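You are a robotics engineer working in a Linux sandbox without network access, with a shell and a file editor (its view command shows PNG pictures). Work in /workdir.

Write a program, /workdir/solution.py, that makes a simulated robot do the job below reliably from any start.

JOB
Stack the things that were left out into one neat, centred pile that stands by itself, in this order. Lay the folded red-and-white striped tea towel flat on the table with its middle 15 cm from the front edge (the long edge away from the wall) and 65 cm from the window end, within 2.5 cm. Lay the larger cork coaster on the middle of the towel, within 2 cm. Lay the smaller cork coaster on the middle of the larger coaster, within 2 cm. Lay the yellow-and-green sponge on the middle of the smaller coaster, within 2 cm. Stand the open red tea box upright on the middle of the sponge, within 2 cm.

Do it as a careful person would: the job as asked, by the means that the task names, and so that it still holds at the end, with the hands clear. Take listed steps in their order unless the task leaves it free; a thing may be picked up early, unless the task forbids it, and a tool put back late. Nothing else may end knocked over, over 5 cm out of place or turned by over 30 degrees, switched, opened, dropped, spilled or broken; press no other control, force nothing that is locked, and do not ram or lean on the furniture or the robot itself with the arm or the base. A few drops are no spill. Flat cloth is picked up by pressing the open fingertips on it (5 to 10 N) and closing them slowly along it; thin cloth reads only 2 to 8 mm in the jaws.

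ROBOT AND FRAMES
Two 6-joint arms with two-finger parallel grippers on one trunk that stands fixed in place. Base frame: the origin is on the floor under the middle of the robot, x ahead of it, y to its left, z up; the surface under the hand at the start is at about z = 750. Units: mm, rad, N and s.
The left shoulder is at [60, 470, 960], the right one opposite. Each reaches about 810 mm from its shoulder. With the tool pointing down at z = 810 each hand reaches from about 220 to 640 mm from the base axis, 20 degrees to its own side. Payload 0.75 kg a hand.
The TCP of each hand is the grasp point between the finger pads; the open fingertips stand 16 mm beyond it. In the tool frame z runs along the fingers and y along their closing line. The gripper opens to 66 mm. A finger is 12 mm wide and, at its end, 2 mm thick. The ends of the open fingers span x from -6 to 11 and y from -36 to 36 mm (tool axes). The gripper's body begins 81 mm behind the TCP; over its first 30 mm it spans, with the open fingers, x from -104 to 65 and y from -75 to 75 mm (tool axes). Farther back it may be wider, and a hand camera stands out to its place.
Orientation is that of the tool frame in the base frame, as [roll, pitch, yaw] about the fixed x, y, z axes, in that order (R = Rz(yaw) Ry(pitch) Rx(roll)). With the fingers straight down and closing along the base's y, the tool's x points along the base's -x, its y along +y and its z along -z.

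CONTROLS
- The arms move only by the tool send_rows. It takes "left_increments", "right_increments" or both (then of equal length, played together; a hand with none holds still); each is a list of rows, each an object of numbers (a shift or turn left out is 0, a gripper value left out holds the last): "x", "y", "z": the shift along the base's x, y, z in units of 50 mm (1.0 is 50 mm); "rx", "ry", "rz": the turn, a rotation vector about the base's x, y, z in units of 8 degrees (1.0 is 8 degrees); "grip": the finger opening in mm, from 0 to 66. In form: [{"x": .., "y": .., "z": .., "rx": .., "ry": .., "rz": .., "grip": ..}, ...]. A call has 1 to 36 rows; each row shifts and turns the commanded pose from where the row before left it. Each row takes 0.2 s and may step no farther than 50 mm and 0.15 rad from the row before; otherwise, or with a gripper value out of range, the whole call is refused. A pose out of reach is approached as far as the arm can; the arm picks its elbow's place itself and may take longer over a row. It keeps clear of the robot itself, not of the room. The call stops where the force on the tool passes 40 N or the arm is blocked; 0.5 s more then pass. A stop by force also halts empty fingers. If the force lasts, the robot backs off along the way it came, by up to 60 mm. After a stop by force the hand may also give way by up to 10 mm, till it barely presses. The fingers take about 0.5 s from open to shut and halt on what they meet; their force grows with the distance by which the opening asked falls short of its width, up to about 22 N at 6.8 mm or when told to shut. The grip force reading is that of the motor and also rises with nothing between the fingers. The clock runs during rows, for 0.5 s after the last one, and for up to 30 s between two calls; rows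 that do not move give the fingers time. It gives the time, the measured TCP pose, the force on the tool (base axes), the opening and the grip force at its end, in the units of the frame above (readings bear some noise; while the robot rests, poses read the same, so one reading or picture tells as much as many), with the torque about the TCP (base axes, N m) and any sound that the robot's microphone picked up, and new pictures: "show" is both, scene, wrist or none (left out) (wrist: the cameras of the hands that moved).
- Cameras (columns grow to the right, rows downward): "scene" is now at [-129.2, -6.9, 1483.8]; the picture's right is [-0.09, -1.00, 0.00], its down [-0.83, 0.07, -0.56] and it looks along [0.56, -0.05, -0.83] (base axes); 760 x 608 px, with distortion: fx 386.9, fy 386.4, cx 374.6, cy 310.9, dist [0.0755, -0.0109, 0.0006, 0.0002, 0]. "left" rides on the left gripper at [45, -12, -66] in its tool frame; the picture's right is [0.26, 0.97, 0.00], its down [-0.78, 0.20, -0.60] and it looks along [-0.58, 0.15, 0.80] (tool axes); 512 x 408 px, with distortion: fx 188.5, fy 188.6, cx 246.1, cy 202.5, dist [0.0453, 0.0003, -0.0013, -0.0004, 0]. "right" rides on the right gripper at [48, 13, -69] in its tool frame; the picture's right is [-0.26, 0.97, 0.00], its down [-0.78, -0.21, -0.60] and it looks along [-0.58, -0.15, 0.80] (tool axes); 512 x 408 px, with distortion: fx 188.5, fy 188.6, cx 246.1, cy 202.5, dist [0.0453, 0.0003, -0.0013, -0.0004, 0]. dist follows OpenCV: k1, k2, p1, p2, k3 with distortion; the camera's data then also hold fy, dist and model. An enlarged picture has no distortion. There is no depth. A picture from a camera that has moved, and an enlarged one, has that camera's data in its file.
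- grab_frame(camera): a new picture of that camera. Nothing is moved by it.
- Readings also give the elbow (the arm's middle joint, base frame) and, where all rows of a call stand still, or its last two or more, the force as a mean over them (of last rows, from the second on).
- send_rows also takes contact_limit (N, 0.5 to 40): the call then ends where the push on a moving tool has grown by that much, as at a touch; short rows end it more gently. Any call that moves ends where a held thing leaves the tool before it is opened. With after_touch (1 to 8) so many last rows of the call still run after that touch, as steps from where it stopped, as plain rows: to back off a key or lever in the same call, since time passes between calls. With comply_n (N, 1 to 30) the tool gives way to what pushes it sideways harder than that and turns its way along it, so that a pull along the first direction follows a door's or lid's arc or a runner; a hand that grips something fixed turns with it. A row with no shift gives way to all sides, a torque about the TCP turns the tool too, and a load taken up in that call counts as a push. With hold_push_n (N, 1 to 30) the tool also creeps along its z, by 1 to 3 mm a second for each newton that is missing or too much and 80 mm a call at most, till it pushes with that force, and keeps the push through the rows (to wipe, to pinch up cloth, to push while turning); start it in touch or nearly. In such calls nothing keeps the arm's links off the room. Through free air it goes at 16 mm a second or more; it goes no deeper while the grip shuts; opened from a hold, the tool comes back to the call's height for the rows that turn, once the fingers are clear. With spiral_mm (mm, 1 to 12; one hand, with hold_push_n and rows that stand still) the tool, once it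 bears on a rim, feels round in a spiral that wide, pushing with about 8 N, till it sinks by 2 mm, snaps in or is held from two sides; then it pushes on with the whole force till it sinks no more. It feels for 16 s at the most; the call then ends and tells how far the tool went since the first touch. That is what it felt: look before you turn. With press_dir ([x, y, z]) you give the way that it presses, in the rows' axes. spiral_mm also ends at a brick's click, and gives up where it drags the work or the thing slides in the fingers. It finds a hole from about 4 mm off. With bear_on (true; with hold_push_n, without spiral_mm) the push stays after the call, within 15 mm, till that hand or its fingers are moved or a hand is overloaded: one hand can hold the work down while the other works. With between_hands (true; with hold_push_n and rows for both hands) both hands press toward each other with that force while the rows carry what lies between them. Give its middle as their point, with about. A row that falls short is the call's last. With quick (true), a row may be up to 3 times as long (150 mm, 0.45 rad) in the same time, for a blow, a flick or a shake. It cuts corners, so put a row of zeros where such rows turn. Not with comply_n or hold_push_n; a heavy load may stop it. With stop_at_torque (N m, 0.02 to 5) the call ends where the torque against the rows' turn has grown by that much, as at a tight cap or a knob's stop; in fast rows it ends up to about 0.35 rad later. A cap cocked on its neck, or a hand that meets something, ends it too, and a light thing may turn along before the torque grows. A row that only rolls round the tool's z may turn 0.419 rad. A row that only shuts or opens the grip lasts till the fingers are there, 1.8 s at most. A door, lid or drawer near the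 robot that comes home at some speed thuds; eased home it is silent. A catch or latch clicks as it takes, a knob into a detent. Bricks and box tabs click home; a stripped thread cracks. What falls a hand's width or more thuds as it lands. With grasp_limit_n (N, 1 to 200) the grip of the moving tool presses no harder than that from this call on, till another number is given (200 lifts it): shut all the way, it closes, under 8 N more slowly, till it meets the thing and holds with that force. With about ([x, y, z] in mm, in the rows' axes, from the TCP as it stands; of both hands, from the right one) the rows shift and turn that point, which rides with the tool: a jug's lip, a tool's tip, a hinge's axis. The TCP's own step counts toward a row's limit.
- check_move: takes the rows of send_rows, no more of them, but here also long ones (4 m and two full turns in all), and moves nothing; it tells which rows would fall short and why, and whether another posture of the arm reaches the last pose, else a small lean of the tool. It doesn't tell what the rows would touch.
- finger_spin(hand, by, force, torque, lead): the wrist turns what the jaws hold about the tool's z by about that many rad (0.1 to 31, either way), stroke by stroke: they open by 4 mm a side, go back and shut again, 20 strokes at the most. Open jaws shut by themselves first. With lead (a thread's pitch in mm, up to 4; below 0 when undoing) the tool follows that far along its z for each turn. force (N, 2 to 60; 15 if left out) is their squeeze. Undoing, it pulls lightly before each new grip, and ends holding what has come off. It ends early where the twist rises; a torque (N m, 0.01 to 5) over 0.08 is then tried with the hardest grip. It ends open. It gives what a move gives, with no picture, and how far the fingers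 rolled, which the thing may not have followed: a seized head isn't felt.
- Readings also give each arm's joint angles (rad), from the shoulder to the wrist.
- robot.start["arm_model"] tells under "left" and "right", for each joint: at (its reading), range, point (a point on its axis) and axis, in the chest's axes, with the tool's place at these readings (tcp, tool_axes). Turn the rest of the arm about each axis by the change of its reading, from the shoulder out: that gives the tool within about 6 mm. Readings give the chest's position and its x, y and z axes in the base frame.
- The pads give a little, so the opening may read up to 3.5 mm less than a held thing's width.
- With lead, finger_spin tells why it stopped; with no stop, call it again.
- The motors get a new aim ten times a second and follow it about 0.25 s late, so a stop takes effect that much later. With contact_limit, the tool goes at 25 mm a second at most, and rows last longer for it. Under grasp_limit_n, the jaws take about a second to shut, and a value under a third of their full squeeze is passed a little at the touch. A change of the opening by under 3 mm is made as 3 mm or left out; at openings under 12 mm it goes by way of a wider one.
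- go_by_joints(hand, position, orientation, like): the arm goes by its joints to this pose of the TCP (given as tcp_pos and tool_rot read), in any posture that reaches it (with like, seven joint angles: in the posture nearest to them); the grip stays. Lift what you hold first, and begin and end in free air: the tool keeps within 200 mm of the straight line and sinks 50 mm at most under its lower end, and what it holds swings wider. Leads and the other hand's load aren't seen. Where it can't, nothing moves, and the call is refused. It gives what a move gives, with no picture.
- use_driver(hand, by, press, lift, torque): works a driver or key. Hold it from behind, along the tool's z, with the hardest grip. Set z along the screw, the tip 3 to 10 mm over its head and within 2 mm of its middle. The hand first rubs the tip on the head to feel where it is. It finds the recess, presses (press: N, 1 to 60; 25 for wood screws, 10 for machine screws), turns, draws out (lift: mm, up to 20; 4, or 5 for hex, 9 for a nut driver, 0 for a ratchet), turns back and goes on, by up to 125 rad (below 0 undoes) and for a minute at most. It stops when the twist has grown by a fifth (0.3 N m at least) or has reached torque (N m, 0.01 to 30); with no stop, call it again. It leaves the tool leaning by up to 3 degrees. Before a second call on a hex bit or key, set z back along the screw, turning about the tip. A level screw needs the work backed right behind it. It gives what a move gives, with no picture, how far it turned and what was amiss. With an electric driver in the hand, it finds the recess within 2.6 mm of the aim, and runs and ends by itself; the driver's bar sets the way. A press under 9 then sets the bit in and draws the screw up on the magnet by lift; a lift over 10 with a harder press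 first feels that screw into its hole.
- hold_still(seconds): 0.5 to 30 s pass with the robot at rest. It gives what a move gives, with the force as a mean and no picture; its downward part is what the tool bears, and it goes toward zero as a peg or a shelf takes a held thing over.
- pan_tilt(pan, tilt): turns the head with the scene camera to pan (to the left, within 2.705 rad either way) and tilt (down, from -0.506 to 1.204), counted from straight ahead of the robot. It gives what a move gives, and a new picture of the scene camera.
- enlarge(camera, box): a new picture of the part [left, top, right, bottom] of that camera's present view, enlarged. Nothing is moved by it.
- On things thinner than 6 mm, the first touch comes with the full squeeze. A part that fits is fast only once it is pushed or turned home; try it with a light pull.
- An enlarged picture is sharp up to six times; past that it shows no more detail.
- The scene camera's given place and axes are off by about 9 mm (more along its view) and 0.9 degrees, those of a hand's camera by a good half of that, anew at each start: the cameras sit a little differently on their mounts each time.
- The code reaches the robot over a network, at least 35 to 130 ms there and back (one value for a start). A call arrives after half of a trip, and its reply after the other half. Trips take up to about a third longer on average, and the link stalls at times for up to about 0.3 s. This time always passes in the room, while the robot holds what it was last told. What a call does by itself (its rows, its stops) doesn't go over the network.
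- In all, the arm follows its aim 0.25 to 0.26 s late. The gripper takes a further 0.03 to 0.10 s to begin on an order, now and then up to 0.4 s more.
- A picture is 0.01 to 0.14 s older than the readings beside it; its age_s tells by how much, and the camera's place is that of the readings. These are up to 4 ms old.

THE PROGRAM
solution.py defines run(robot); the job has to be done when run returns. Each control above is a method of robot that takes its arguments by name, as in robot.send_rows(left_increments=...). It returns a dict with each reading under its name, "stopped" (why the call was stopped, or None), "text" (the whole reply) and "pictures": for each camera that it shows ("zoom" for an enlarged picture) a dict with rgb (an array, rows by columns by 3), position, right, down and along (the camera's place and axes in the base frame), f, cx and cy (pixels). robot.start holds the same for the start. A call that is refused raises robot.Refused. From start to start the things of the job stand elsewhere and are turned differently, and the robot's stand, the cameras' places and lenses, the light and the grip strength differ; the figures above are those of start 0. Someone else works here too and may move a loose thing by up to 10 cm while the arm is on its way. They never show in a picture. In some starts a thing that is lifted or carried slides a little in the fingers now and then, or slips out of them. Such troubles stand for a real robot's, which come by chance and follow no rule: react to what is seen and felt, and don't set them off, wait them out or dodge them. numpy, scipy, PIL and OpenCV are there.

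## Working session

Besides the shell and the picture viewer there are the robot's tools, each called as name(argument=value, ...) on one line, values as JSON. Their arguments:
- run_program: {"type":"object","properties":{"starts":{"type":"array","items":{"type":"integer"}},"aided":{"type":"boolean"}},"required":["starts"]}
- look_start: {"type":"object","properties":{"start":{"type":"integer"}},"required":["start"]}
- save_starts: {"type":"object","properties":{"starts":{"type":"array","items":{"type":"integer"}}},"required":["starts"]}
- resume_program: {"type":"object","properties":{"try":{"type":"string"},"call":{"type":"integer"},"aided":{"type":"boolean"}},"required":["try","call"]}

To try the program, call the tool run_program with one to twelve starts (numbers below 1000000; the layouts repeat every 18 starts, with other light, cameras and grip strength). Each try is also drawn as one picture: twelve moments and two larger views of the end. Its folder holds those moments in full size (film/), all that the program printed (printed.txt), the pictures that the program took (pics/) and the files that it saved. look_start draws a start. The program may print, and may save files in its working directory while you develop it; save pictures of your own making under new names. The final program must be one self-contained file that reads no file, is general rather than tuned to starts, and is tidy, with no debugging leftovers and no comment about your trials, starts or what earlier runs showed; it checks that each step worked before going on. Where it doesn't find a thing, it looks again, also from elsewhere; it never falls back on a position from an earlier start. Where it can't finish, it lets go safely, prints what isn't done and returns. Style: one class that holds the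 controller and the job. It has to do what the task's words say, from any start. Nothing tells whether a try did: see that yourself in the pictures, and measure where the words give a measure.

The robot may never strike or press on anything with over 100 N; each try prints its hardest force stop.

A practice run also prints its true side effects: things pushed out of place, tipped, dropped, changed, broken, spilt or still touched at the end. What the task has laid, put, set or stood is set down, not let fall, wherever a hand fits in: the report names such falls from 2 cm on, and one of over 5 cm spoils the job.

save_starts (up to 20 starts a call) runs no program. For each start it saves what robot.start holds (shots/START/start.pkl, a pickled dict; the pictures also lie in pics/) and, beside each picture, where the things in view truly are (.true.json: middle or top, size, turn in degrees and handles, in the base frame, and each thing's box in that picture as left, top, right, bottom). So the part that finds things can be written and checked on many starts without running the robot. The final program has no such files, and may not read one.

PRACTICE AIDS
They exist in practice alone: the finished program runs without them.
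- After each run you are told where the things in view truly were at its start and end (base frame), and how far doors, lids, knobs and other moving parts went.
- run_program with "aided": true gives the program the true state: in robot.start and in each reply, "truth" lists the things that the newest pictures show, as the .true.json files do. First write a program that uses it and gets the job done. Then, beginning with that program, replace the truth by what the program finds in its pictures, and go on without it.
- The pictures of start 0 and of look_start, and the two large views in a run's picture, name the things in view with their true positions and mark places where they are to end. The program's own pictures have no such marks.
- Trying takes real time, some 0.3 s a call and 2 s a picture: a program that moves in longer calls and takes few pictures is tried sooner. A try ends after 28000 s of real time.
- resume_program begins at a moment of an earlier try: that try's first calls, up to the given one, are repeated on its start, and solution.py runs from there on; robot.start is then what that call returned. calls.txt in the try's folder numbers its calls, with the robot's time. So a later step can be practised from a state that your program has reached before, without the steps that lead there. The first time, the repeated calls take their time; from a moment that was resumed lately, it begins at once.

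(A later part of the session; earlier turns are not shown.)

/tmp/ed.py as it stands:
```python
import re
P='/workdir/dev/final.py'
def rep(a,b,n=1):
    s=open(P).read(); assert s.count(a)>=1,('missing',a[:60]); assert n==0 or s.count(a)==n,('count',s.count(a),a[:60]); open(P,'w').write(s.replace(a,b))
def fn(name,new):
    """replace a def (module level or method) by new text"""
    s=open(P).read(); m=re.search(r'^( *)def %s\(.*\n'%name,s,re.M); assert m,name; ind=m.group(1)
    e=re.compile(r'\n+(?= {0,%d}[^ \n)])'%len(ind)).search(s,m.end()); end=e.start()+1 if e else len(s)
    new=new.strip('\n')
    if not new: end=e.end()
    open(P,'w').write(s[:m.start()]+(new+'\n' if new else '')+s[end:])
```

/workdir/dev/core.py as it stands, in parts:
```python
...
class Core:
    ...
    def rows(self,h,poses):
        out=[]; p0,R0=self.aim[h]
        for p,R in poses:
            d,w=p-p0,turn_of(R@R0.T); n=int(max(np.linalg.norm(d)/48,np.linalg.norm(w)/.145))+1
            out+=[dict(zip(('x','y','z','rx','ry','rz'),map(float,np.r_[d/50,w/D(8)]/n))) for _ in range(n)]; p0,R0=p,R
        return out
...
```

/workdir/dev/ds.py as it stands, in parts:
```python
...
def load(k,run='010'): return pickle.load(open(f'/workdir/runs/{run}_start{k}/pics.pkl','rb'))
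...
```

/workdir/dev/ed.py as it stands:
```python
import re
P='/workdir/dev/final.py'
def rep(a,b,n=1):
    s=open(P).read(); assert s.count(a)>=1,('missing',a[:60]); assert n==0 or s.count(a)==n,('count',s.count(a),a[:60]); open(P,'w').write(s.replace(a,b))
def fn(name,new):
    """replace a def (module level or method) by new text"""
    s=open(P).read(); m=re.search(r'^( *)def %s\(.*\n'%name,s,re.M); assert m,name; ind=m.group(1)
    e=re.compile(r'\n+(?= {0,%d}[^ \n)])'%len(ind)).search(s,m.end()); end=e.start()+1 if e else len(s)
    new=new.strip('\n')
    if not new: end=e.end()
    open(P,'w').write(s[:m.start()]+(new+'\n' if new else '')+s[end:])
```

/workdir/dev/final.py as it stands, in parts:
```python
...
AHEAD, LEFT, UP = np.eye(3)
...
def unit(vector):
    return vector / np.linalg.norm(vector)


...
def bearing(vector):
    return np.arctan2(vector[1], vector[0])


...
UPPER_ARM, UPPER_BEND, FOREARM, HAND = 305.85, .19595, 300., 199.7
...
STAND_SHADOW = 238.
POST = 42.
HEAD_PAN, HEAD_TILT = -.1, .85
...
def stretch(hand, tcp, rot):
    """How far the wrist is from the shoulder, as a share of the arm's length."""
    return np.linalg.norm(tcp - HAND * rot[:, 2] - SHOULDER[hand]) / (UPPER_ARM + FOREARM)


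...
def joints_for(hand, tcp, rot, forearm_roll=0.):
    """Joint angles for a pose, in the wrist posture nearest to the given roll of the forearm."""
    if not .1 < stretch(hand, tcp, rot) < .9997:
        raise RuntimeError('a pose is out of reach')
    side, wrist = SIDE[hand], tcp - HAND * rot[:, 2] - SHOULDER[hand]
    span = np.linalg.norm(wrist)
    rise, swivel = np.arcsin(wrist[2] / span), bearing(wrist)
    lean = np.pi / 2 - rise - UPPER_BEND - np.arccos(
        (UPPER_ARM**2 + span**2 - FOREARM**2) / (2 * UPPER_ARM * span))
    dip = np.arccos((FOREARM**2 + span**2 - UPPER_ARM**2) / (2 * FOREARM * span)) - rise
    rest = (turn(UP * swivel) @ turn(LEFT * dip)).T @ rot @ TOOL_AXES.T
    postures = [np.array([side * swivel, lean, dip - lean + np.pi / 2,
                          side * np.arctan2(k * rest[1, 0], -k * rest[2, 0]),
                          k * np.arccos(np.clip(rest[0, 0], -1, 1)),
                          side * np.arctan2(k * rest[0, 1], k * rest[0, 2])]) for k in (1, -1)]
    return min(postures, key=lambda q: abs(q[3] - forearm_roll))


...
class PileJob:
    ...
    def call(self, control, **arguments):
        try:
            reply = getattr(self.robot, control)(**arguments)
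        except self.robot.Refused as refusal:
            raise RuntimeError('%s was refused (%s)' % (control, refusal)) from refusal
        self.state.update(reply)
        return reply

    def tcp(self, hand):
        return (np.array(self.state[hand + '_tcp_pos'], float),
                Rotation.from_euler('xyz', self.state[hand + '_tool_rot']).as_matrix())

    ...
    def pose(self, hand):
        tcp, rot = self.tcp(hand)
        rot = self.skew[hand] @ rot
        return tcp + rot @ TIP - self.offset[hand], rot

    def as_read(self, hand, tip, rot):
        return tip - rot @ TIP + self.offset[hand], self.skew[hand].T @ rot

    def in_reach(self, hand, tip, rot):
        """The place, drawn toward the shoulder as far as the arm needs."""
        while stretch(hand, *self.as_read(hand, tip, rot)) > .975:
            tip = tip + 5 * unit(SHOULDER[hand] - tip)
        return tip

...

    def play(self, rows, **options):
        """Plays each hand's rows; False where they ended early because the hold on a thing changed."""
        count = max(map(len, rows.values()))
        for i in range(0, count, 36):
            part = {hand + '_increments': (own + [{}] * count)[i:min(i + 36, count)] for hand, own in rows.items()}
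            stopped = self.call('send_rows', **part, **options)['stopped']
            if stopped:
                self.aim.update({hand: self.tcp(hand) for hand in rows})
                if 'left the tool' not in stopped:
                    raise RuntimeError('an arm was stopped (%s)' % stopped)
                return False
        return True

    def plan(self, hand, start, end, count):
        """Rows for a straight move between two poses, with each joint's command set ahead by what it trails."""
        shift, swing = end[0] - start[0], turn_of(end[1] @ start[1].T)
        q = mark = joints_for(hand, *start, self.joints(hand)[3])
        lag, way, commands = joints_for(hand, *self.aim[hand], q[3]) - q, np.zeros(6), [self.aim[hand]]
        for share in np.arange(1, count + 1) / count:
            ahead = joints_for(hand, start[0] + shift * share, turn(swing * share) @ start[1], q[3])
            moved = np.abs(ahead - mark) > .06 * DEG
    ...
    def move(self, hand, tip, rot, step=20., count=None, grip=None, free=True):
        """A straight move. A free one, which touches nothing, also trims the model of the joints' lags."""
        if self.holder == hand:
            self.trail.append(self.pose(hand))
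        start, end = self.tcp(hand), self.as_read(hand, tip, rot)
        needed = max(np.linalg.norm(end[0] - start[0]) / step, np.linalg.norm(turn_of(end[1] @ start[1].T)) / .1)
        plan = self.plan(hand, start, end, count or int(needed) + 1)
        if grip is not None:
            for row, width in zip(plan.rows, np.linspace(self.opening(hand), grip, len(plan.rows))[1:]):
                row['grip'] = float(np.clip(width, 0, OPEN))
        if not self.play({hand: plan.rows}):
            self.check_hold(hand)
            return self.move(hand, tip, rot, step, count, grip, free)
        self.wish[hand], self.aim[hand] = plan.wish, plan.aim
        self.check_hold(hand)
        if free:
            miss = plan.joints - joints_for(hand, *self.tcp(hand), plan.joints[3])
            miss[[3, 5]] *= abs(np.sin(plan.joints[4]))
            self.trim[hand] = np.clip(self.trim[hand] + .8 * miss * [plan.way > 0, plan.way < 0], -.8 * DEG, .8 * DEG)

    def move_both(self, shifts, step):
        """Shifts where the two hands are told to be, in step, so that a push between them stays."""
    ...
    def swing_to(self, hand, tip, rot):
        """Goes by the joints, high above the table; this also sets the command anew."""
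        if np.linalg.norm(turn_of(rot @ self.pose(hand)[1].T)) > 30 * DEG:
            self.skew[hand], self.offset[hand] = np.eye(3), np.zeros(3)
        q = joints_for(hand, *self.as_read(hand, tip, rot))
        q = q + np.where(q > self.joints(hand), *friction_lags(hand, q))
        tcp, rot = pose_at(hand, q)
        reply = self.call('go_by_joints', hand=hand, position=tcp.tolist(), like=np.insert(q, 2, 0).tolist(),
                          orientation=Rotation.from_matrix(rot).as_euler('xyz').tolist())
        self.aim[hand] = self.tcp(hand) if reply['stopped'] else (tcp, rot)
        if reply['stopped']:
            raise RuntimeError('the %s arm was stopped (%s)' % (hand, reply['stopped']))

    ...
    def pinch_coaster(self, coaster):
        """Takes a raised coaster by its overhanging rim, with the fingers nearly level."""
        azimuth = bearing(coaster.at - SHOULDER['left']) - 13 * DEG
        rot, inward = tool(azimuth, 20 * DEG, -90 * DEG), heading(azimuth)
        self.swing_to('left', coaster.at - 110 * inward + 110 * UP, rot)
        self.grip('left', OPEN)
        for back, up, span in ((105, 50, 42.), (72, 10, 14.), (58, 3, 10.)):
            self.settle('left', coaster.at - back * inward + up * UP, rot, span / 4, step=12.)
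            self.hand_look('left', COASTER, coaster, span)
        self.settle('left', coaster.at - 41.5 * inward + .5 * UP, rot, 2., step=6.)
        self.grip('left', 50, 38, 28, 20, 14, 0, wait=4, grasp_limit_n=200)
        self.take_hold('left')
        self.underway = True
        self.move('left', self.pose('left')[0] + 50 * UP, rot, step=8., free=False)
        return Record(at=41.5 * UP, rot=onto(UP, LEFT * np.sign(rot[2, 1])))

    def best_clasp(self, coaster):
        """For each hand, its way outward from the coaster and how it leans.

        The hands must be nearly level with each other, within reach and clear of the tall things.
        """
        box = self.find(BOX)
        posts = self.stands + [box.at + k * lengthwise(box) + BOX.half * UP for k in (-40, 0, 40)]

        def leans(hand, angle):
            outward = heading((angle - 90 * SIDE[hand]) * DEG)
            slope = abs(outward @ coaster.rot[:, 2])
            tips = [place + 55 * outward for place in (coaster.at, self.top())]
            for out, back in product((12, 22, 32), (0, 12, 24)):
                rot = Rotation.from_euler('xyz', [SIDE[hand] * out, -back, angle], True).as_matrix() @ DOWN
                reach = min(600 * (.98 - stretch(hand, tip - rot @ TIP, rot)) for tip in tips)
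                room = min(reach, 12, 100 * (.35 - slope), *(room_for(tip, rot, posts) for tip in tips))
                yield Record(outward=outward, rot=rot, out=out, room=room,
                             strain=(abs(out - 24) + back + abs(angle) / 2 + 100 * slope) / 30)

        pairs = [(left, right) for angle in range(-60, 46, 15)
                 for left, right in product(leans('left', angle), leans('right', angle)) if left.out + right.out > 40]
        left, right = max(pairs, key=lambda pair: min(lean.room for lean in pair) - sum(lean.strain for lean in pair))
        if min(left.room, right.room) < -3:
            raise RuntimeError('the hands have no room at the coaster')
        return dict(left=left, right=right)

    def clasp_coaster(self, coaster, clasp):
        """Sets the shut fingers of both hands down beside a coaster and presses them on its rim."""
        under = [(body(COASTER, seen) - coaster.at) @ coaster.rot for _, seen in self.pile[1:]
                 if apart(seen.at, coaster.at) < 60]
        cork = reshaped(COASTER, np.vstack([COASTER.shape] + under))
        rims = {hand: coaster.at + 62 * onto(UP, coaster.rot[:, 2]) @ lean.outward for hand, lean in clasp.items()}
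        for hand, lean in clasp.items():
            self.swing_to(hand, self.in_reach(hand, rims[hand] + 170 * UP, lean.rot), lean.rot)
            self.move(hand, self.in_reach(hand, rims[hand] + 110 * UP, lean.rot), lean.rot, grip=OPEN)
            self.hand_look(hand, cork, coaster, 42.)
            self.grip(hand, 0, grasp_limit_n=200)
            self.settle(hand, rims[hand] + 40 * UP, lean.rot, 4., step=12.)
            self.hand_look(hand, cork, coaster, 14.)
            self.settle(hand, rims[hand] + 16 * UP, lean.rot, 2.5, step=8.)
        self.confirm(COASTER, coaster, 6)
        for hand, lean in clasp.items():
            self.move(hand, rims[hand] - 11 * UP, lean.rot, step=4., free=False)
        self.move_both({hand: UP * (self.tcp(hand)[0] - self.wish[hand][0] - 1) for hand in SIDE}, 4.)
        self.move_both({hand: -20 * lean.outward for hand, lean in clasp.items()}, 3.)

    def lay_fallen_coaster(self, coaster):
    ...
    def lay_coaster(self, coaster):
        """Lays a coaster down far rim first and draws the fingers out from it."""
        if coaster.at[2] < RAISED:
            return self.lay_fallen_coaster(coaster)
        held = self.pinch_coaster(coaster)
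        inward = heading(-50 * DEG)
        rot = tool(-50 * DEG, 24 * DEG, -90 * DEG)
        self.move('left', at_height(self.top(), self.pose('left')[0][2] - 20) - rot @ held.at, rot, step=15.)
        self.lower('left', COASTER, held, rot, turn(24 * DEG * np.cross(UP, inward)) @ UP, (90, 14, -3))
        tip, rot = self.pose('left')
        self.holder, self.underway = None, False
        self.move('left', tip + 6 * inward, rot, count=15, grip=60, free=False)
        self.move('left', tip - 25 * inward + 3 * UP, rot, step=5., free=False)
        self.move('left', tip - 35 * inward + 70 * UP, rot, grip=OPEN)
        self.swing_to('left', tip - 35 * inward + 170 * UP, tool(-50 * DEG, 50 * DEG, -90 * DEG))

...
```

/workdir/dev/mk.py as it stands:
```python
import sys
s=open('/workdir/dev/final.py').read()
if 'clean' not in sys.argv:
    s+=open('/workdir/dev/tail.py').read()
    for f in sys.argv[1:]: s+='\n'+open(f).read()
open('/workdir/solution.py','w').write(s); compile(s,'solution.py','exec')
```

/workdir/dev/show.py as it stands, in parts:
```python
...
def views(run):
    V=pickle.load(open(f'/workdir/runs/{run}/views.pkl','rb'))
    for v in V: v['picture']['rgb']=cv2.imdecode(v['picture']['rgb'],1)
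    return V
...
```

```bash
cd /workdir; for s in 54 58 9; do echo == $s; n=$(grep -n ' both l' runs/027_start$s/log.txt | head -1 | cut -d: -f1); sed -n "$((n)),$((n+19))p" runs/027_start$s/log.txt | grep -v 'move [lr]\|swing' | cut -c1-150; done; grep -n 'measure coaster' runs/027_start54/log.txt | sed -n '9,16p' | cut -c1-170
```

```text
== 54
 #78 both l [491.3 63.6 752.3] [1.8 1.3 1. ] F [15. -10. -9.]
 #78 both r [405. -26. 768.6] [1.2 -0.5 3.1] F [8. 15. -9.]
 #79 both l [485.4 59.2 752.5] [9.9 10.9 1.2] F [20. -5. -2.]
 #79 both r [416.3 -12.9 766.5] [-1.7 -1.6 1.1] F [-15. -23. 10.]
 #80 both l [484.6 57.4 798.1] [9.1 9.2 1.4] F [7. 3. -8.]
 #80 both r [416.5 -15.8 788.8] [-1.4 -4.3 -6.5] F [4. 11. -10.]
 v38 measure coaster exp [446.6 18.4 799.9] <[449.7 18.8 800.2] yaw 10 tilt 6.1 sup 0.88 sh 0.30> TRUE [458.0, 24.0, 798.0] yaw -98.0 tilt 8
 #82 both l [382.4 84.8 792.8] [10.5 9. 2.1] F [17. -4. -6.]
 #82 both r [308.5 14.7 782.8] [-5.7 -1.5 -6.5] F [1. 12. -11.]
 v39 measure coaster exp [346. 46.4 794.2] <[342.9 48.3 796. ] yaw 9 tilt 7.8 sup 1.00 sh 0.40> TRUE [352.0, 53.0, 794.0] yaw -101.0 tilt 9
 #84 both l [385.8 83.6 777.2] [10.8 9.8 -1.1] F [-3. 12. 6.]
 #84 both r [310.7 13.5 771.4] [-6.5 -0.8 -5.6] F [-6. -0. 6.]
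 #85 both l [390.4 91. 777.2] [0.1 1.6 -1.1] F [-11. 7. 4.]
 #85 both r [301.7 1.4 777.6] [-0.2 2.5 0.4] F [5. 15. -8.]
== let_go
== 58
 #70 both l [402.9 104.4 764.8] [4.6 -3.4 4.2] F [8. -7. -9.]
 #70 both r [399.3 -15.4 766.8] [1.2 0.6 4.1] F [-5. -3. -6.]
 #71 both l [404.4 96.2 760.7] [6.2 8.1 0.2] F [-12. 21. 8.]
 #71 both r [401.5 -3.3 763.4] [3.4 -7. 0.8] F [-19. -31. 10.]
 #72 both l [405. 95.8 779.5] [6.8 7.7 -2.5] F [-1. 9. -10.]
 #72 both r [403.3 -3.6 777. ] [5.2 -7.3 -6.1] F [4. -2. -11.]
 v31 measure coaster exp [398.1 45.9 789.2] <[405.1 45.4 786.3] yaw 1 tilt 2.7 sup 0.98 sh 0.67> TRUE [405.0, 56.0, 783.0] yaw -78.0 tilt 3
 #74 both l [395.9 87.1 784.6] [5.9 7. -2.2] F [10. -1. -9.]
 #74 both r [394.3 -12.5 782. ] [4.4 -8.2 -5.9] F [17. 14. -7.]
 v32 measure coaster exp [396.9 37.4 791.1] <[398.5 36.9 787.8] yaw 9 tilt 2.7 sup 1.00 sh 0.69> TRUE [396.0, 47.0, 788.0] yaw -78.0 tilt 3
 #76 both l [393.6 87.1 776.4] [5.3 6.5 -1.6] F [4. 4. 7.]
 #76 both r [393.8 -12.7 775.5] [5.5 -9. -3.6] F [5. -1. 6.]
 #77 both l [389.3 100.4 781.3] [0.9 -2. 3.2] F [13. -12. -7.]
 #77 both r [388. -25.8 778.4] [-0.3 -0.3 -0.8] F [15. 17. -7.]
== let_go
== 9
 #72 both l [504.9 73.6 763. ] [0.1 -0.9 2.3] F [21. -15. -6.]
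 #72 both r [504.7 -49.5 754.3] [-0. 0. -0.5] F [-13. -9. 7.]
 #73 both l [509.7 63.8 761.6] [4.9 9.1 1. ] F [-22. 23. 7.]
 #73 both r [510.5 -36.6 753.2] [5.7 -7.1 -1.6] F [-17. -20. 7.]
 #74 both l [509.6 63.8 778. ] [4.8 9. -3.8] F [-2. 7. -8.]
 #74 both r [511.1 -37. 773.2] [6.3 -7.4 -2.3] F [16. 8. -10.]
 v30 measure coaster exp [504.8 12.5 788.8] <[504.9 12.9 788.2] yaw -1 tilt 1.6 sup 0.99 sh 0.58> TRUE [501.0, 9.0, 786.0] yaw -81.0 tilt 1
 #76 both l [457.7 99.7 781.5] [4.4 7.8 -2. ] F [18. -6. -6.]
 #76 both r [460.9 -2.2 772.6] [7.5 -9.6 -4.6] F [16. 10. -9.]
 v31 measure coaster exp [453.4 50.1 789.8] <[453.5 48.9 789.9] yaw 6 tilt 0.3 sup 0.97 sh 0.56> TRUE [450.0, 45.0, 788.0] yaw -81.0 tilt 1
 #78 both l [458.9 102.2 768.9] [5.7 9.1 -1.4] F [4. 4. 5.]
 #78 both r [463. 0.4 765.8] [9.6 -8.3 1.7] F [-13. -24. 10.]
 #79 both l [453.4 112.6 771.4] [0.2 -2.2 1. ] F [16. -11. -7.]
 #79 both r [454.5 -11.9 768.9] [1.3 1.2 4.8] F [12. 16. -7.]
== let_go
84: v38 measure coaster exp [446.6 18.4 799.9] <[449.7 18.8 800.2] yaw 10 tilt 6.1 sup 0.88 sh 0.30> TRUE [458.0, 24.0, 798.0] yaw -98.0 tilt 8
87: v39 measure coaster exp [346. 46.4 794.2] <[342.9 48.3 796. ] yaw 9 tilt 7.8 sup 1.00 sh 0.40> TRUE [352.0, 53.0, 794.0] yaw -101.0 tilt 9
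100: v41 measure coaster exp [351.4 52.2 769.8] <[347.4 45.9 769.9] yaw -1 tilt 0.0 sup 0.96 sh 0.96> TRUE [355.0, 51.0, 770.0] yaw -98.0 tilt 0
102: v44 measure coaster exp [832.9 -180.5 804.1] None TRUE [530.0, 93.0, 799.0] yaw -91.0 tilt 84
103: v45 measure coaster exp [527.4 -466.3 798. ] None TRUE [355.0, 51.0, 770.0] yaw -98.0 tilt 0
104: v46 measure coaster exp [483.2 101.2 844.1] None TRUE [530.0, 93.0, 799.0] yaw -91.0 tilt 84
105: v47 measure coaster exp [593.6 350. 833.7] None TRUE [530.0, 93.0, 799.0] yaw -91.0 tilt 84
106: v49 measure coaster exp [834.5 -179.8 806.1] None TRUE [530.0, 93.0, 799.0] yaw -91.0 tilt 84
```

```bash
cd /workdir/dev; cat > /tmp/e.py <<'EOF'
import sys; sys.path.insert(0,'/workdir/dev')
from ed import *
rep('''        self.move_both({hand: -20 * lean.outward for hand, lean in clasp.items()}, 3.)
''','''        for inward in (13, 3, 3, 3, 3):
            self.move_both({hand: -inward * lean.outward for hand, lean in clasp.items()}, 3.)
            if sum((self.tcp(hand)[0] - self.wish[hand][0]) @ lean.outward for hand, lean in clasp.items()) > 8:
                return
        raise RuntimeError('the coaster is not between the hands')
''')
rep("POST = 42.","POST = 50.")
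rep("if min(left.room, right.room) < -3:","if min(left.room, right.room) < 0:")
rep("self.pose('left')[0] + 50 * UP, rot, step=8., free=False)","self.pose('left')[0] + 50 * UP, rot, step=13., free=False)")
rep("- 20) - rot @ held.at, rot, step=15.)","- 20) - rot @ held.at, rot, step=28., free=False)")
EOF
python3 /tmp/e.py && cd /workdir && python3 dev/mk.py
```

```text
(no output)
```

run_program(starts=[65,66,67,68,69,70])

```text
start 65: the program ran to its end; ended at 205 s after 146 calls; force stops 0; side effects: none; picture: runs/028_start65/film.png
truly, at the start (base frame, mm): folded tea towel middle [283.0, 327.0, 758.0], turned 88.0 degrees; table top [580.0, 150.0, 750.0], turned -90.0 degrees; coaster middle [500.0, -100.0, 848.0], turned -90.0 degrees; coaster middle [550.0, 70.0, 853.0], turned -90.0 degrees; sponge middle [599.0, 202.0, 766.0]; tea box middle [312.0, -275.0, 789.0], turned -90.0 degrees; mug middle [510.0, -82.0, 797.0], turned 90.0 degrees; milk jug middle [568.0, 70.0, 800.0], turned 0.0 degrees; blue ice cream ball middle [563.0, -220.0, 779.0], turned -10.0 degrees; green ice cream ball middle [581.0, -188.0, 779.0], turned -50.0 degrees; blue ice cream ball middle [580.0, -208.0, 767.0], turned 110.0 degrees; green ice cream ball middle [578.0, -233.0, 767.0], turned 150.0 degrees; green ice cream ball middle [618.0, -188.0, 779.0], turned -90.0 degrees; small bowl middle [600.0, -220.0, 773.0], turned -90.0 degrees; green ice cream ball middle [600.0, -220.0, 767.0], turned -90.0 degrees; green ice cream ball middle [599.0, -245.0, 767.0], turned -50.0 degrees
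truly, at the end (base frame, mm): folded tea towel middle [354.0, 45.0, 758.0], turned 88.0 degrees; table top [580.0, 150.0, 750.0], turned -90.0 degrees; coaster middle [353.0, 47.0, 769.0], turned -74.0 degrees; coaster middle [357.0, 44.0, 775.0], turned -89.0 degrees; sponge middle [357.0, 38.0, 794.0]; tea box middle [360.0, 35.0, 849.0], turned -89.0 degrees; mug middle [520.0, 445.0, 797.0], turned 110.0 degrees; paper straw middle [523.0, 631.0, 858.0], turned -84.0 degrees; tall glass middle [540.0, 550.0, 825.0], turned -90.0 degrees; paper straw middle [535.0, 635.0, 858.0], turned -50.0 degrees; cocoa biscuit middle [555.0, -459.0, 761.0], turned -90.0 degrees; cocoa biscuit middle [555.0, -511.0, 761.0], turned -86.0 degrees; paper straw middle [548.0, 671.0, 858.0], turned 15.0 degrees; paper straw middle [542.0, 682.0, 858.0], turned 48.0 degrees; pint glass middle [520.0, 661.0, 825.0], turned -90.0 degrees; side plate middle [575.0, -485.0, 760.0], turned -90.0 degrees
truly, parts that move: syrup pump slides from 0 (shut) to 13 (open) mm: -0 at the start, -0 to -0 on the way, -0 at the end
The pile stands.

start 66: the program ran to its end; ended at 213 s after 154 calls; force stops 0; side effects: none; picture: runs/028_start66/film.png
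truly, at the start (base frame, mm): folded tea towel middle [353.0, 177.0, 758.0], turned -66.0 degrees; table top [580.0, 150.0, 750.0], turned -90.0 degrees; coaster middle [500.0, -100.0, 848.0], turned -90.0 degrees; coaster middle [550.0, 70.0, 853.0], turned -90.0 degrees; sponge middle [541.0, 196.0, 766.0]; tea box middle [269.0, -250.0, 789.0], turned -90.0 degrees; mug middle [510.0, -82.0, 797.0], turned 90.0 degrees; milk jug middle [568.0, 70.0, 800.0], turned 0.0 degrees; blue ice cream ball middle [563.0, -220.0, 779.0], turned -10.0 degrees; green ice cream ball middle [581.0, -188.0, 779.0], turned -50.0 degrees; blue ice cream ball middle [580.0, -208.0, 767.0], turned 110.0 degrees; green ice cream ball middle [578.0, -233.0, 767.0], turned 150.0 degrees; mug middle [520.0, 445.0, 797.0], turned 110.0 degrees; green ice cream ball middle [600.0, -195.0, 767.0], turned 70.0 degrees; green ice cream ball middle [618.0, -188.0, 779.0], turned -90.0 degrees; small bowl middle [600.0, -220.0, 773.0], turned -90.0 degrees
truly, at the end (base frame, mm): folded tea towel middle [347.0, 50.0, 758.0], turned -75.0 degrees; table top [580.0, 150.0, 750.0], turned -90.0 degrees; coaster middle [348.0, 51.0, 769.0], turned -78.0 degrees; coaster middle [349.0, 50.0, 775.0], turned -89.0 degrees; sponge middle [348.0, 49.0, 794.0]; tea box middle [351.0, 49.0, 849.0], turned -86.0 degrees; mug middle [520.0, 445.0, 797.0], turned 110.0 degrees; paper straw middle [522.0, 631.0, 858.0], turned -84.0 degrees; tall glass middle [540.0, 550.0, 825.0], turned -90.0 degrees; paper straw middle [535.0, 635.0, 858.0], turned -50.0 degrees; paper straw middle [550.0, 657.0, 858.0], turned -14.0 degrees; cocoa biscuit middle [555.0, -459.0, 761.0], turned -90.0 degrees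; paper straw middle [548.0, 671.0, 858.0], turned 15.0 degrees; cocoa biscuit middle [555.0, -511.0, 761.0], turned -86.0 degrees; paper straw middle [542.0, 682.0, 858.0], turned 48.0 degrees; pint glass middle [519.0, 661.0, 825.0], turned -90.0 degrees
truly, parts that move: syrup pump slides from 0 (shut) to 13 (open) mm: -0 at the start, -0 to -0 on the way, -0 at the end
The pile stands.

start 67: the program ran to its end; ended at 209 s after 147 calls; force stops 0; side effects: none; picture: runs/028_start67/film.png
truly, at the start (base frame, mm): folded tea towel middle [404.0, 159.0, 758.0], turned 0.0 degrees; table top [630.0, 150.0, 750.0], turned -90.0 degrees; coaster middle [550.0, -100.0, 848.0], turned -90.0 degrees; coaster middle [600.0, 70.0, 853.0], turned -90.0 degrees; sponge middle [597.0, 293.0, 766.0]; tea box middle [320.0, -222.0, 789.0], turned -90.0 degrees; mug middle [560.0, -82.0, 797.0], turned 90.0 degrees; blue ice cream ball middle [613.0, -220.0, 779.0], turned -10.0 degrees; green ice cream ball middle [631.0, -188.0, 779.0], turned -50.0 degrees; blue ice cream ball middle [630.0, -208.0, 767.0], turned 110.0 degrees; milk jug middle [618.0, 70.0, 800.0], turned 0.0 degrees; small bowl middle [650.0, -220.0, 773.0], turned -90.0 degrees; green ice cream ball middle [650.0, -221.0, 767.0], turned -90.0 degrees; green ice cream ball middle [668.0, -188.0, 779.0], turned -90.0 degrees; green ice cream ball middle [649.0, -245.0, 767.0], turned -50.0 degrees; green ice cream ball middle [671.0, -208.0, 767.0], turned 30.0 degrees
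truly, at the end (base frame, mm): folded tea towel middle [397.0, 51.0, 758.0], turned 0.0 degrees; table top [630.0, 150.0, 750.0], turned -90.0 degrees; coaster middle [396.0, 54.0, 769.0], turned -76.0 degrees; coaster middle [399.0, 52.0, 775.0], turned -89.0 degrees; sponge middle [401.0, 51.0, 794.0]; tea box middle [404.0, 53.0, 849.0], turned -95.0 degrees; mug middle [570.0, 445.0, 797.0], turned 110.0 degrees; tall glass middle [590.0, 550.0, 825.0], turned -90.0 degrees; cocoa biscuit middle [605.0, -459.0, 761.0], turned -90.0 degrees; cocoa biscuit middle [605.0, -511.0, 761.0], turned -86.0 degrees; pint glass middle [570.0, 661.0, 825.0], turned -90.0 degrees; paper straw middle [592.0, 682.0, 858.0], turned 48.0 degrees; side plate middle [625.0, -485.0, 760.0], turned -90.0 degrees; cocoa biscuit middle [645.0, -459.0, 761.0], turned -94.0 degrees
truly, parts that move: window handle turns from 0 (shut) to 90 (open) degrees: 0 at the start, 0 to 0 on the way, 0 at the end
The pile stands.

start 68: the program ran to its end; ended at 213 s after 149 calls; force stops 0; side effects: none; picture: runs/028_start68/film.png
truly, at the start (base frame, mm): folded tea towel middle [411.0, 143.0, 758.0], turned -120.0 degrees; table top [630.0, 150.0, 750.0], turned -90.0 degrees; coaster middle [550.0, -100.0, 848.0], turned -90.0 degrees; coaster middle [600.0, 70.0, 853.0], turned -90.0 degrees; sponge middle [601.0, 173.0, 766.0]; tea box middle [348.0, -162.0, 789.0], turned -90.0 degrees; mug middle [560.0, -82.0, 797.0], turned 90.0 degrees
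truly, at the end (base frame, mm): folded tea towel middle [395.0, 43.0, 758.0], turned -113.0 degrees; table top [630.0, 150.0, 750.0], turned -90.0 degrees; coaster middle [394.0, 45.0, 769.0], turned -73.0 degrees; coaster middle [400.0, 37.0, 775.0], turned -89.0 degrees; sponge middle [396.0, 34.0, 794.0]; tea box middle [399.0, 28.0, 849.0], turned -89.0 degrees; mug middle [570.0, 445.0, 797.0], turned 110.0 degrees; tall glass middle [590.0, 550.0, 825.0], turned -90.0 degrees; paper straw middle [545.0, 680.0, 858.0], turned 145.0 degrees; paper straw middle [552.0, 686.0, 858.0], turned 134.0 degrees; cocoa biscuit middle [605.0, -459.0, 761.0], turned -90.0 degrees; cocoa biscuit middle [605.0, -511.0, 761.0], turned -86.0 degrees; pint glass middle [569.0, 661.0, 825.0], turned -90.0 degrees; paper straw middle [592.0, 682.0, 858.0], turned 48.0 degrees; side plate middle [625.0, -485.0, 760.0], turned -90.0 degrees; cocoa biscuit middle [645.0, -459.0, 761.0], turned -94.0 degrees
The pile stands.

start 69: the program ran to its end; ended at 164 s after 119 calls; force stops 0; side effects: none; picture: runs/028_start69/film.png
truly, at the start (base frame, mm): folded tea towel middle [378.0, 381.0, 758.0], turned 174.0 degrees; table top [680.0, 150.0, 750.0], turned -90.0 degrees; coaster middle [600.0, -100.0, 848.0], turned -90.0 degrees; coaster middle [650.0, 70.0, 853.0], turned -90.0 degrees; sponge middle [558.0, 227.0, 766.0]; tea box middle [349.0, -275.0, 789.0], turned -90.0 degrees; mug middle [610.0, -82.0, 797.0], turned 90.0 degrees; milk jug middle [668.0, 70.0, 800.0], turned 0.0 degrees
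truly, at the end (base frame, mm): folded tea towel middle [450.0, 51.0, 758.0], turned 179.0 degrees; table top [680.0, 150.0, 750.0], turned -90.0 degrees; coaster middle [447.0, 55.0, 770.0], turned -80.0 degrees; coaster middle [453.0, 52.0, 776.0], turned -94.0 degrees; sponge middle [458.0, 46.0, 795.0]; tea box middle [349.0, -275.0, 789.0], turned -90.0 degrees; milk jug middle [668.0, 70.0, 800.0], turned 0.0 degrees; mug middle [610.0, -82.0, 797.0], turned 90.0 degrees; green ice cream ball middle [681.0, -188.0, 779.0], turned -50.0 degrees; window handle middle [296.0, -699.0, 1287.0], turned to 0.0 degrees (shut 0.0, open 90.0); blue ice cream ball middle [680.0, -208.0, 767.0], turned 110.0 degrees; green ice cream ball middle [700.0, -195.0, 767.0], turned 70.0 degrees; green ice cream ball middle [718.0, -188.0, 779.0], turned -90.0 degrees; small bowl middle [700.0, -220.0, 773.0], turned -90.0 degrees; green ice cream ball middle [721.0, -208.0, 767.0], turned 30.0 degrees; mug middle [620.0, 445.0, 797.0], turned 110.0 degrees
truly, parts that move: window handle turns from 0 (shut) to 90 (open) degrees: 0 at the start, 0 to 0 on the way, 0 at the end
Not done, as a pose is out of reach.
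Not in its place: sponge.
Not in its place: tea box.

start 70: the program ran to its end; ended at 212 s after 146 calls; force stops 0; side effects: none; picture: runs/028_start70/film.png
truly, at the start (base frame, mm): folded tea towel middle [430.0, 159.0, 758.0], turned -171.0 degrees; table top [630.0, 150.0, 750.0], turned -90.0 degrees; coaster middle [550.0, -100.0, 848.0], turned -90.0 degrees; coaster middle [600.0, 70.0, 853.0], turned -90.0 degrees; sponge middle [594.0, 268.0, 766.0]; tea box middle [313.0, -329.0, 789.0], turned -90.0 degrees; milk jug middle [618.0, 70.0, 800.0], turned 0.0 degrees; mug middle [560.0, -82.0, 797.0], turned 90.0 degrees; mug middle [570.0, 445.0, 797.0], turned 110.0 degrees; opened yoghurt bottle middle [715.0, 350.0, 799.0], turned 80.0 degrees; blue ice cream ball middle [613.0, -220.0, 779.0], turned -10.0 degrees; green ice cream ball middle [631.0, -188.0, 779.0], turned -50.0 degrees; blue ice cream ball middle [630.0, -208.0, 767.0], turned 110.0 degrees; crumpled foil lid middle [751.0, 282.0, 753.0], turned -38.0 degrees; small bowl middle [650.0, -220.0, 773.0], turned -90.0 degrees; green ice cream ball middle [668.0, -188.0, 779.0], turned -90.0 degrees
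truly, at the end (base frame, mm): folded tea towel middle [396.0, 53.0, 758.0], turned -180.0 degrees; table top [630.0, 150.0, 750.0], turned -90.0 degrees; coaster middle [395.0, 54.0, 769.0], turned -75.0 degrees; coaster middle [394.0, 51.0, 775.0], turned -92.0 degrees; sponge middle [396.0, 50.0, 794.0]; tea box middle [399.0, 48.0, 849.0], turned -94.0 degrees; mug middle [570.0, 445.0, 797.0], turned 110.0 degrees; tall glass middle [590.0, 550.0, 825.0], turned -90.0 degrees; paper straw middle [545.0, 680.0, 858.0], turned 145.0 degrees; cocoa biscuit middle [605.0, -459.0, 761.0], turned -90.0 degrees; pint glass middle [570.0, 661.0, 825.0], turned -90.0 degrees; cocoa biscuit middle [605.0, -511.0, 761.0], turned -86.0 degrees; paper straw middle [592.0, 682.0, 858.0], turned 48.0 degrees; side plate middle [625.0, -485.0, 760.0], turned -90.0 degrees; cocoa biscuit middle [645.0, -459.0, 761.0], turned -94.0 degrees
The pile stands.
```

```bash
cd /workdir; tail -22 runs/028_start69/log.txt | cut -c1-170; cat dev/res.py | head -30
```

```text
 #106 move l [461.4 83.9 834.6] [4.5 -5.1 19.5] F [22. -19. -2.] op 37.4 2.8 [38 52 48 15 81 -102]
 v42 measure sponge exp [448.7 51.7 840.4] <[444.9 56.4 838.8] yaw -88 tilt 6.8 sup 0.88 sh 0.68> 
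 watch <[-31.1 8.1 3.5] yaw 131 tilt 158.7>
 #108 move l [468.4 79.1 817.8] [7.2 -4.1 18.9] F [-23. 15. 1.] op 37.4 3.4 [36 59 39 22 86 -107]
 #109 move l [465.1 77.3 817.5] [3.9 -6. 18.6] F [29. -22. -3.] op 37.4 3.3 [36 59 40 22 86 -106]
 #110 move l [466.2 78.4 815.6] [5. -4.9 16.7] F [28. -20. -3.] op 37.4 2.8 [36 59 39 21 86 -107]
 #111 move l [465.8 78.9 816.9] [4.7 -4.3 18. ] F [27. -21. -4.] op 37.4 3.0 [36 59 40 22 86 -106]
 v43 measure sponge exp [449. 52.5 824.8] <[449.1 52.8 824.5] yaw -89 tilt 1.8 sup 0.85 sh 0.67> 
 watch <[-30.7 8. 3.7] yaw 129 tilt 157.6>
 #113 move l [469. 77.1 811. ] [7.3 -5.2 22.5] F [24. -18. -2.] op 37.4 3.2 [36 60 40 23 85 -109]
== release_sponge <[-30.7 8. 3.7] yaw 129 tilt 157.6>
 #114 grip l [469.8 76.7 813.8] F [3. -3. -4.] op 66.0 0.0 [36 59 40 23 85 -109]
 v44 measure sponge exp [444.5 56.7 794.8] <[450.7 50.8 794.6] yaw -90 tilt 0.2 sup 0.98 sh 0.93> 
 #116 move l [485. 81. 833.3] [5.5 -5.4 19.3] F [-23. 15. 1.] op 66.0 0.0 [34 65 26 23 94 -107]
 #117 move l [490.4 79. 861.4] [4.9 -12.8 28.4] F [-21. 14. 4.] op 66.0 0.0 [34 66 18 23 99 -106]
 v45 measure sponge exp [450.7 50.8 794.6] <[450.9 50.7 794.5] yaw -90 tilt 0.3 sup 0.98 sh 0.98> 
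== let_go
 #119 move l [489.9 78.7 866.9] [10.2 -31.8 -39.1] F [-4. 3. 9.] op 66.0 0.1 [34 68 12 23 102 -104]
!! move RuntimeError('a pose is out of reach')
== let_go
!! move RuntimeError('a pose is out of reach')
t 164.2
# python3 dev/res.py RUNPREFIX : troubles per run
import sys,glob,pickle,numpy as np,re
for d in sorted(sum((glob.glob(f'/workdir/runs/{a}*') for a in sys.argv[1:]),[])):
    L=open(d+'/log.txt').read().split('\n')
    print(d.split('/')[-1], [(i,l[:80]) for i,l in enumerate(L) if l.startswith(('!!',' STOP',' SOUND'))], L[-2])
```

```bash
cd /workdir; grep -n 'lay_sponge' runs/028_start69/log.txt; tail -42 runs/028_start69/log.txt | head -21 | cut -c1-170; sed -n '100,106p' runs/028_start69/calls.txt | cut -c1-220
```

```text
93:== lay_sponge <[549.3 230.9 766. ] yaw 90 tilt 0.0 sup 1.00 sh 1.00>
 v37 measure tea towel exp [441.4 57. 758.4] <[441.4 56.9 758.3] yaw -2 tilt 0.9 sup 0.77 sh 0.77> 
 v39 measure sponge exp [550.2 233.4 766. ] <[549.3 230.9 766. ] yaw 90 tilt 0.0 sup 1.00 sh 1.00> 
== lay_sponge <[549.3 230.9 766. ] yaw 90 tilt 0.0 sup 1.00 sh 1.00>
== take_sponge <[549.3 230.9 766. ] yaw 90 tilt 0.0 sup 1.00 sh 1.00>
 #91 swing_to l [517. 182.2 933.2] [0.8 -0.6 1.2] F [-16. 13. -2.] op 65.0 0.0 [37 38 55 -14 85 83]
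 #92 grip l [518.4 180.6 932.8] F [-7. 6. 1.] op 65.0 0.1 [37 38 55 -14 84 83]
 #93 move l [528.8 194.6 832.2] [-1.6 -2.4 0.2] F [2. -3. 6.] op 65.0 0.1 [36 43 65 -14 69 85]
 v40 look sponge off [7.7 -5.6 0.1] skew [2. 0.4 2. ] sup 1.00 sh 0.96 mount 0.69 [-1.4 1.7 0.5]
 #95 move l [529. 198.8 793.1] [-1.4 1.8 -0.9] F [-5. 3. 5.] op 65.0 0.1 [35 47 66 -13 64 83]
 v41 look sponge off [7. -6. -0.] skew [2. 0.9 2. ] sup 1.00 sh 0.76 mount 0.69 [-1.4 1.7 0.5]
 #97 move l [530.5 195.4 758.6] [0.1 -1.6 0.6] F [3. -2. 4.] op 65.0 0.1 [35 50 67 -14 59 85]
 #98 move l [535.6 198.5 759.6] [0.9 -2.7 1.6] F [-15. 9. 5.] op 65.0 0.0 [34 50 67 -15 58 85]
 STOP stopped in row 3 (left hand): the held thing left the tool; the commanded p | 
 #100 grip l [536.9 198.6 760.3] F [2. -2. -0.] op 37.4 3.5 [34 50 67 -15 58 85]
 #101 move l [543.3 194. 827.9] [6.4 -4.6 12.8] F [0. -0. -8.] op 37.4 2.9 [34 45 63 -14 65 83]
 #102 move l [415.5 240.4 827.9] [3.2 -2.9 12.8] F [13. -8. -5.] op 37.4 3.2 [29 18 112 13 36 -27]
== lower left sponge
 #103 move l [463.3 87.7 829.6] [6.4 -1.3 14.5] F [-20. 16. -0.] op 37.4 2.7 [38 52 48 15 81 -102]
 #104 move l [461.3 85.5 833.3] [4.4 -3.6 18.2] F [20. -14. -0.] op 37.4 3.1 [38 53 48 15 82 -102]
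 #105 move l [460.8 83.7 833.3] [3.9 -5.3 18.2] F [25. -19. -3.] op 37.4 3.0 [38 52 48 15 81 -102]
 #106 move l [461.4 83.9 834.6] [4.5 -5.1 19.5] F [22. -19. -2.] op 37.4 2.8 [38 52 48 15 81 -102]
100 134.6 s send_rows
101 136.6 s send_rows
102 140.8 s send_rows
103 145.0 s send_rows
104 146.4 s send_rows
105 147.8 s send_rows
106 149.2 s send_rows
```

```bash
cd /workdir; grep -h -A2 'STOP.*held thing' runs/01[6-9]*/log.txt runs/020*/log.txt runs/028*/log.txt | grep -v '^--' | cut -c1-130 | head -40; python3 - <<'EOF'
import pickle
V=pickle.load(open('/workdir/runs/028_start69/views.pkl','rb'))
print(V[42]['state'].keys())
EOF
grep -rh "held thing left" runs/*/printed.txt | head -3
```

```text
 STOP stopped in row 1 (left hand): the held thing left the tool; the commanded pose is now the measured one | t: 119.6
left_tcp_pos: [584.9, 230.8, 772.6]
left_tool_rot: [3.082, 0.209, 2.253]
 STOP stopped in row 9 (left hand): the held thing left the tool; the commanded pose is now the measured one | t: 121.6
left_tcp_pos: [490.6, 244.0, 832.4]
left_tool_rot: [3.116, 0.293, 2.396]
 STOP stopped in row 2 (left hand): the held thing left the tool; the commanded pose is now the measured one | t: 133.0
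left_tcp_pos: [525.9, 228.3, 774.7]
left_tool_rot: [3.136, 0.244, 2.384]
 STOP stopped in row 6 (left hand): the held thing left the tool; the commanded pose is now the measured one | t: 129.8
left_tcp_pos: [374.9, 228.9, 827.9]
left_tool_rot: [3.142, 0.225, 1.873]
 STOP stopped in row 2 (left hand): the held thing left the tool; the commanded pose is now the measured one | t: 18.2
left_tcp_pos: [579.5, 243.8, 778.6]
left_tool_rot: [3.101, 0.295, 2.395]
 STOP stopped in row 2 (left hand): the held thing left the tool; the commanded pose is now the measured one | t: 204.6
left_tcp_pos: [594.6, 236.9, 778.6]
left_tool_rot: [3.103, 0.276, 2.232]
 STOP stopped in row 2 (left hand): the held thing left the tool; the commanded pose is now the measured one | t: 19.1
left_tcp_pos: [581.2, 239.0, 774.0]
left_tool_rot: [3.126, 0.26, -2.41]
 STOP stopped in row 3 (left hand): the held thing left the tool; the commanded pose is now the measured one | t: 121.1
left_tcp_pos: [587.0, 241.7, 773.1]
left_tool_rot: [3.131, 0.262, -2.358]
 STOP stopped in row 3 (left hand): the held thing left the tool; the commanded pose is now the measured one | t: 170.1
left_tcp_pos: [526.6, 281.1, 772.6]
left_tool_rot: [3.121, 0.246, -3.035]
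 STOP stopped in row 2 (left hand): the held thing left the tool; the commanded pose is now the measured one | t: 218.3
left_tcp_pos: [538.0, 280.6, 773.4]
left_tool_rot: [3.119, 0.248, -3.019]
 STOP stopped in row 3 (left hand): the held thing left the tool; the commanded pose is now the measured one | t: 266.3
left_tcp_pos: [545.2, 278.0, 773.8]
left_tool_rot: [3.121, 0.255, -2.96]
 STOP stopped in row 7 (right hand): the held thing left the tool; the commanded pose is now the measured one | t: 171.3
left_tcp_pos: [319.8, 430.5, 1070.7]
left_tool_rot: [-3.142, -0.004, 3.141]
 STOP stopped in row 3 (left hand): the held thing left the tool; the commanded pose is now the measured one | t: 128.4
left_tcp_pos: [578.2, 237.0, 772.7]
left_tool_rot: [3.117, 0.256, -2.41]
 STOP stopped in row 3 (left hand): the held thing left the tool; the commanded pose is now the measured one | t: 184.5
dict_keys(['stopped', 't', 'left_tcp_pos', 'left_tool_rot', 'left_wrist_force', 'left_moment', 'left_opening', 'left_grasp_force', 'left_joint angles', 'left_elbow', 'right_tcp_pos', 'right_tool_rot', 'right_wrist_force', 'right_moment', 'right_opening', 'right_grasp_force', 'right_joint angles', 'right_elbow', 'chest position', 'chest axes', 'head pan, tilt', 'taken', '5.96 times; it has an f, cx and cy of its own', '6.04 times; it has an f, cx and cy of its own', "left joints allow a turn about the tool's z of", 'left_mean force', 'right_mean force', '6.03 times; it has an f, cx and cy of its own', '5.97 times; it has an f, cx and cy of its own', '6.01 times; it has an f, cx and cy of its own', '6.02 times; it has an f, cx and cy of its own', '6.09 times; it has an f, cx and cy of its own', 'stopped in row 3 (left hand)'])
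Trying again: the left arm was stopped (stopped in row 4 (left hand): the held thing left the tool; the commanded pose is now the measured one)
Trying again: the left arm was stopped (stopped in row 5 (left hand): the held thing left the tool; the commanded pose is now the measured one)
Trying again: the left arm was stopped (stopped in row 4 (left hand): the held thing left the tool; the commanded pose is now the measured one)
```

```bash
cd /workdir; for f in runs/01[89]*/log.txt runs/020*/log.txt runs/028*/log.txt; do grep '^ #\|STOP' $f | grep -A3 'STOP.*held thing' | grep -v '^--' | cut -c1-95 | sed "s|^|${f:5:11} |" | grep -v STOP| grep 'move l' | head -2; done | head -24
```

```text
018_start41  #24 move l [589.1 241.2 823.7] [7.5 -3.2 15.3] F [0. 1. -9.] op 38.0 2.9 [22 39 74 5 48 -23]
018_start41  #26 move l [488.5 243.6 820.7] [6.9 -0.8 12.4] F [15. -7. -5.] op 38.0 2.5 [27 24 103 3 34 -18
018_start52  #24 move l [581.5 219.7 823.2] [7.8 -5.5 15.9] F [-2. 1. -10.] op 38.6 3.1 [29 49 56 -15 69 76
018_start52  #26 move l [480.9 219.7 823.6] [7.2 -5.6 16.3] F [14. -11. -5.] op 38.6 3.1 [35 32 88 -18 57 8
019_start52  #96 move l [578.2 220.3 824. ] [6.5 -2.5 14. ] F [-2. 2. -8.] op 36.9 2.8 [29 49 55 -15 71 76]
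019_start52  #97 move l [364.1 265.2 828.6] [10.1 -4.5 18.7] F [11. -8. -5.] op 36.9 3.3 [29 8 126 9 33 -26
019_start53  #122 move l [612.5 242.2 831.1] [5.8 -3.2 18.1] F [-3. 1. -9.] op 37.6 2.9 [25 52 48 -10 73 77
019_start53  #123 move l [382.5 285.1 831.9] [10.3 -5.5 18.9] F [13. -8. -6.] op 37.6 2.9 [24 8 127 17 32 -
020_start47  #98 move l [577.5 236.2 823.6] [3.9 -2.5 10.4] F [-5. 2. -10.] op 32.8 3.9 [24 45 64 3 59 -28]
020_start47  #99 move l [341.6 234.6 828.8] [7.9 -4.1 15.6] F [12. -9. -4.] op 32.8 3.8 [41 11 123 -3 33 -8
020_start56  #89 move l [553.7 233.4 799.2] [5.8 -3.3 13.7] F [-1. 2. -8.] op 37.2 3.2 [31 44 71 -15 61 83]
020_start56  #90 move l [384.9 274.3 799.8] [7.4 -4.6 14.3] F [13. -8. -7.] op 37.2 2.9 [28 14 126 14 27 -2
020_start58  #41 move l [368.4 82.5 929. ] [3.8 -4. 12.5] F [8. -8. -10.] op 0.0 26.1 [51 10 134 1 -33 87]
020_start59  #95 move l [590.5 245.4 824.9] [5.3 -2.4 11.6] F [1. -0. -8.] op 37.4 2.7 [22 40 74 6 50 -24]
020_start59  #96 move l [394.3 244.8 826.1] [4.9 -3. 12.8] F [12. -8. -5.] op 37.4 3.0 [35 12 121 1 29 -9]
020_start60  #89 move l [558.3 276.8 800.1] [7.7 -2.9 15.3] F [-0. 0. -10.] op 37.4 3.1 [25 44 71 -15 65 80
020_start60  #90 move l [372.6 319.5 799. ] [8. -3.7 14.2] F [12. -4. -6.] op 37.4 3.0 [20 11 129 12 30 -30
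020_start61  #92 move l [574.3 201.7 826.2] [5.1 -3.4 14. ] F [-1. 1. -8.] op 37.4 3.0 [25 45 63 6 59 -25]
020_start61  #93 move l [381.5 199.8 829.6] [7.1 -5.3 17.4] F [13. -9. -5.] op 37.4 3.2 [38 17 112 4 37 -13
020_start62  #88 move l [468.8 298.3 794.3] [7. -4.3 8.3] F [-2. 2. -10.] op 36.4 3.7 [28 26 105 -19 44 85]
020_start62  #89 move l [382.8 342.7 794.8] [9.1 -3.1 8.8] F [12. -5. -9.] op 36.4 3.7 [15 10 133 18 26 -47
020_start63  #95 move l [574.5 217.1 797.4] [4.8 -1.4 11.8] F [-1. 1. -9.] op 37.1 3.2 [31 51 58 -15 68 80]
020_start63  #96 move l [427.1 258.2 799.6] [5.6 -4.5 14. ] F [13. -9. -5.] op 37.1 2.6 [27 20 114 10 33 -2
028_start66  #104 move l [530.4 234.1 822.6] [2.7 -0.8 10.6] F [0. 0. -9.] op 37.1 2.9 [26 34 85 6 49 -22]
```

```bash
cd /workdir/dev; cat > /tmp/e.py <<'EOF'
import sys; sys.path.insert(0,'/workdir/dev')
from ed import *
fn('play','''
    def play(self, rows, **options):
        """Plays each hand's rows; False where they ended early because the hold on a thing changed.

        After a stop the command is as far ahead of the hand as it was before.
        """
        count = max(map(len, rows.values()))
        before = {hand: self.tcp(hand) for hand in rows}
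        for i in range(0, count, 36):
            part = {hand + '_increments': (own + [{}] * count)[i:min(i + 36, count)] for hand, own in rows.items()}
            stopped = self.call('send_rows', **part, **options)['stopped']
            if stopped:
                for hand, (was, was_rot) in before.items():
                    (tcp, rot), (aim, aim_rot) = self.tcp(hand), self.aim[hand]
                    self.aim[hand] = tcp + aim - was, aim_rot @ was_rot.T @ rot
                if 'left the tool' not in stopped:
                    raise RuntimeError('an arm was stopped (%s)' % stopped)
                return False
        return True
''')
rep('''    """Joint angles for a pose, in the wrist posture nearest to the given roll of the forearm."""
    if not .1 < stretch(hand, tcp, rot) < .9997:
        raise RuntimeError('a pose is out of reach')
''','''    """Joint angles for a pose, in the wrist posture nearest to the given roll of the forearm."""
''')
rep('''    span = np.linalg.norm(wrist)
    rise, swivel = np.arcsin(wrist[2] / span), bearing(wrist)
''','''    span = np.clip(stretch(hand, tcp, rot), .1, .9999) * (UPPER_ARM + FOREARM)
    rise, swivel = np.arcsin(unit(wrist)[2]), bearing(wrist)
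''')
rep('''    def in_reach(self, hand, tip, rot):
''','''    def target(self, hand, tip, rot):
        """The readings that the hand is to show at a pose."""
        tcp, rot = self.as_read(hand, tip, rot)
        if stretch(hand, tcp, rot) > .998:
            raise RuntimeError('a pose is out of reach')
        return tcp, rot

    def in_reach(self, hand, tip, rot):
''')
rep("start, end = self.tcp(hand), self.as_read(hand, tip, rot)","start, end = self.tcp(hand), self.target(hand, tip, rot)")
rep("q = joints_for(hand, *self.as_read(hand, tip, rot))","q = joints_for(hand, *self.target(hand, tip, rot))")
EOF
python3 /tmp/e.py && cd /workdir && python3 dev/mk.py
```

```text
(no output)
```

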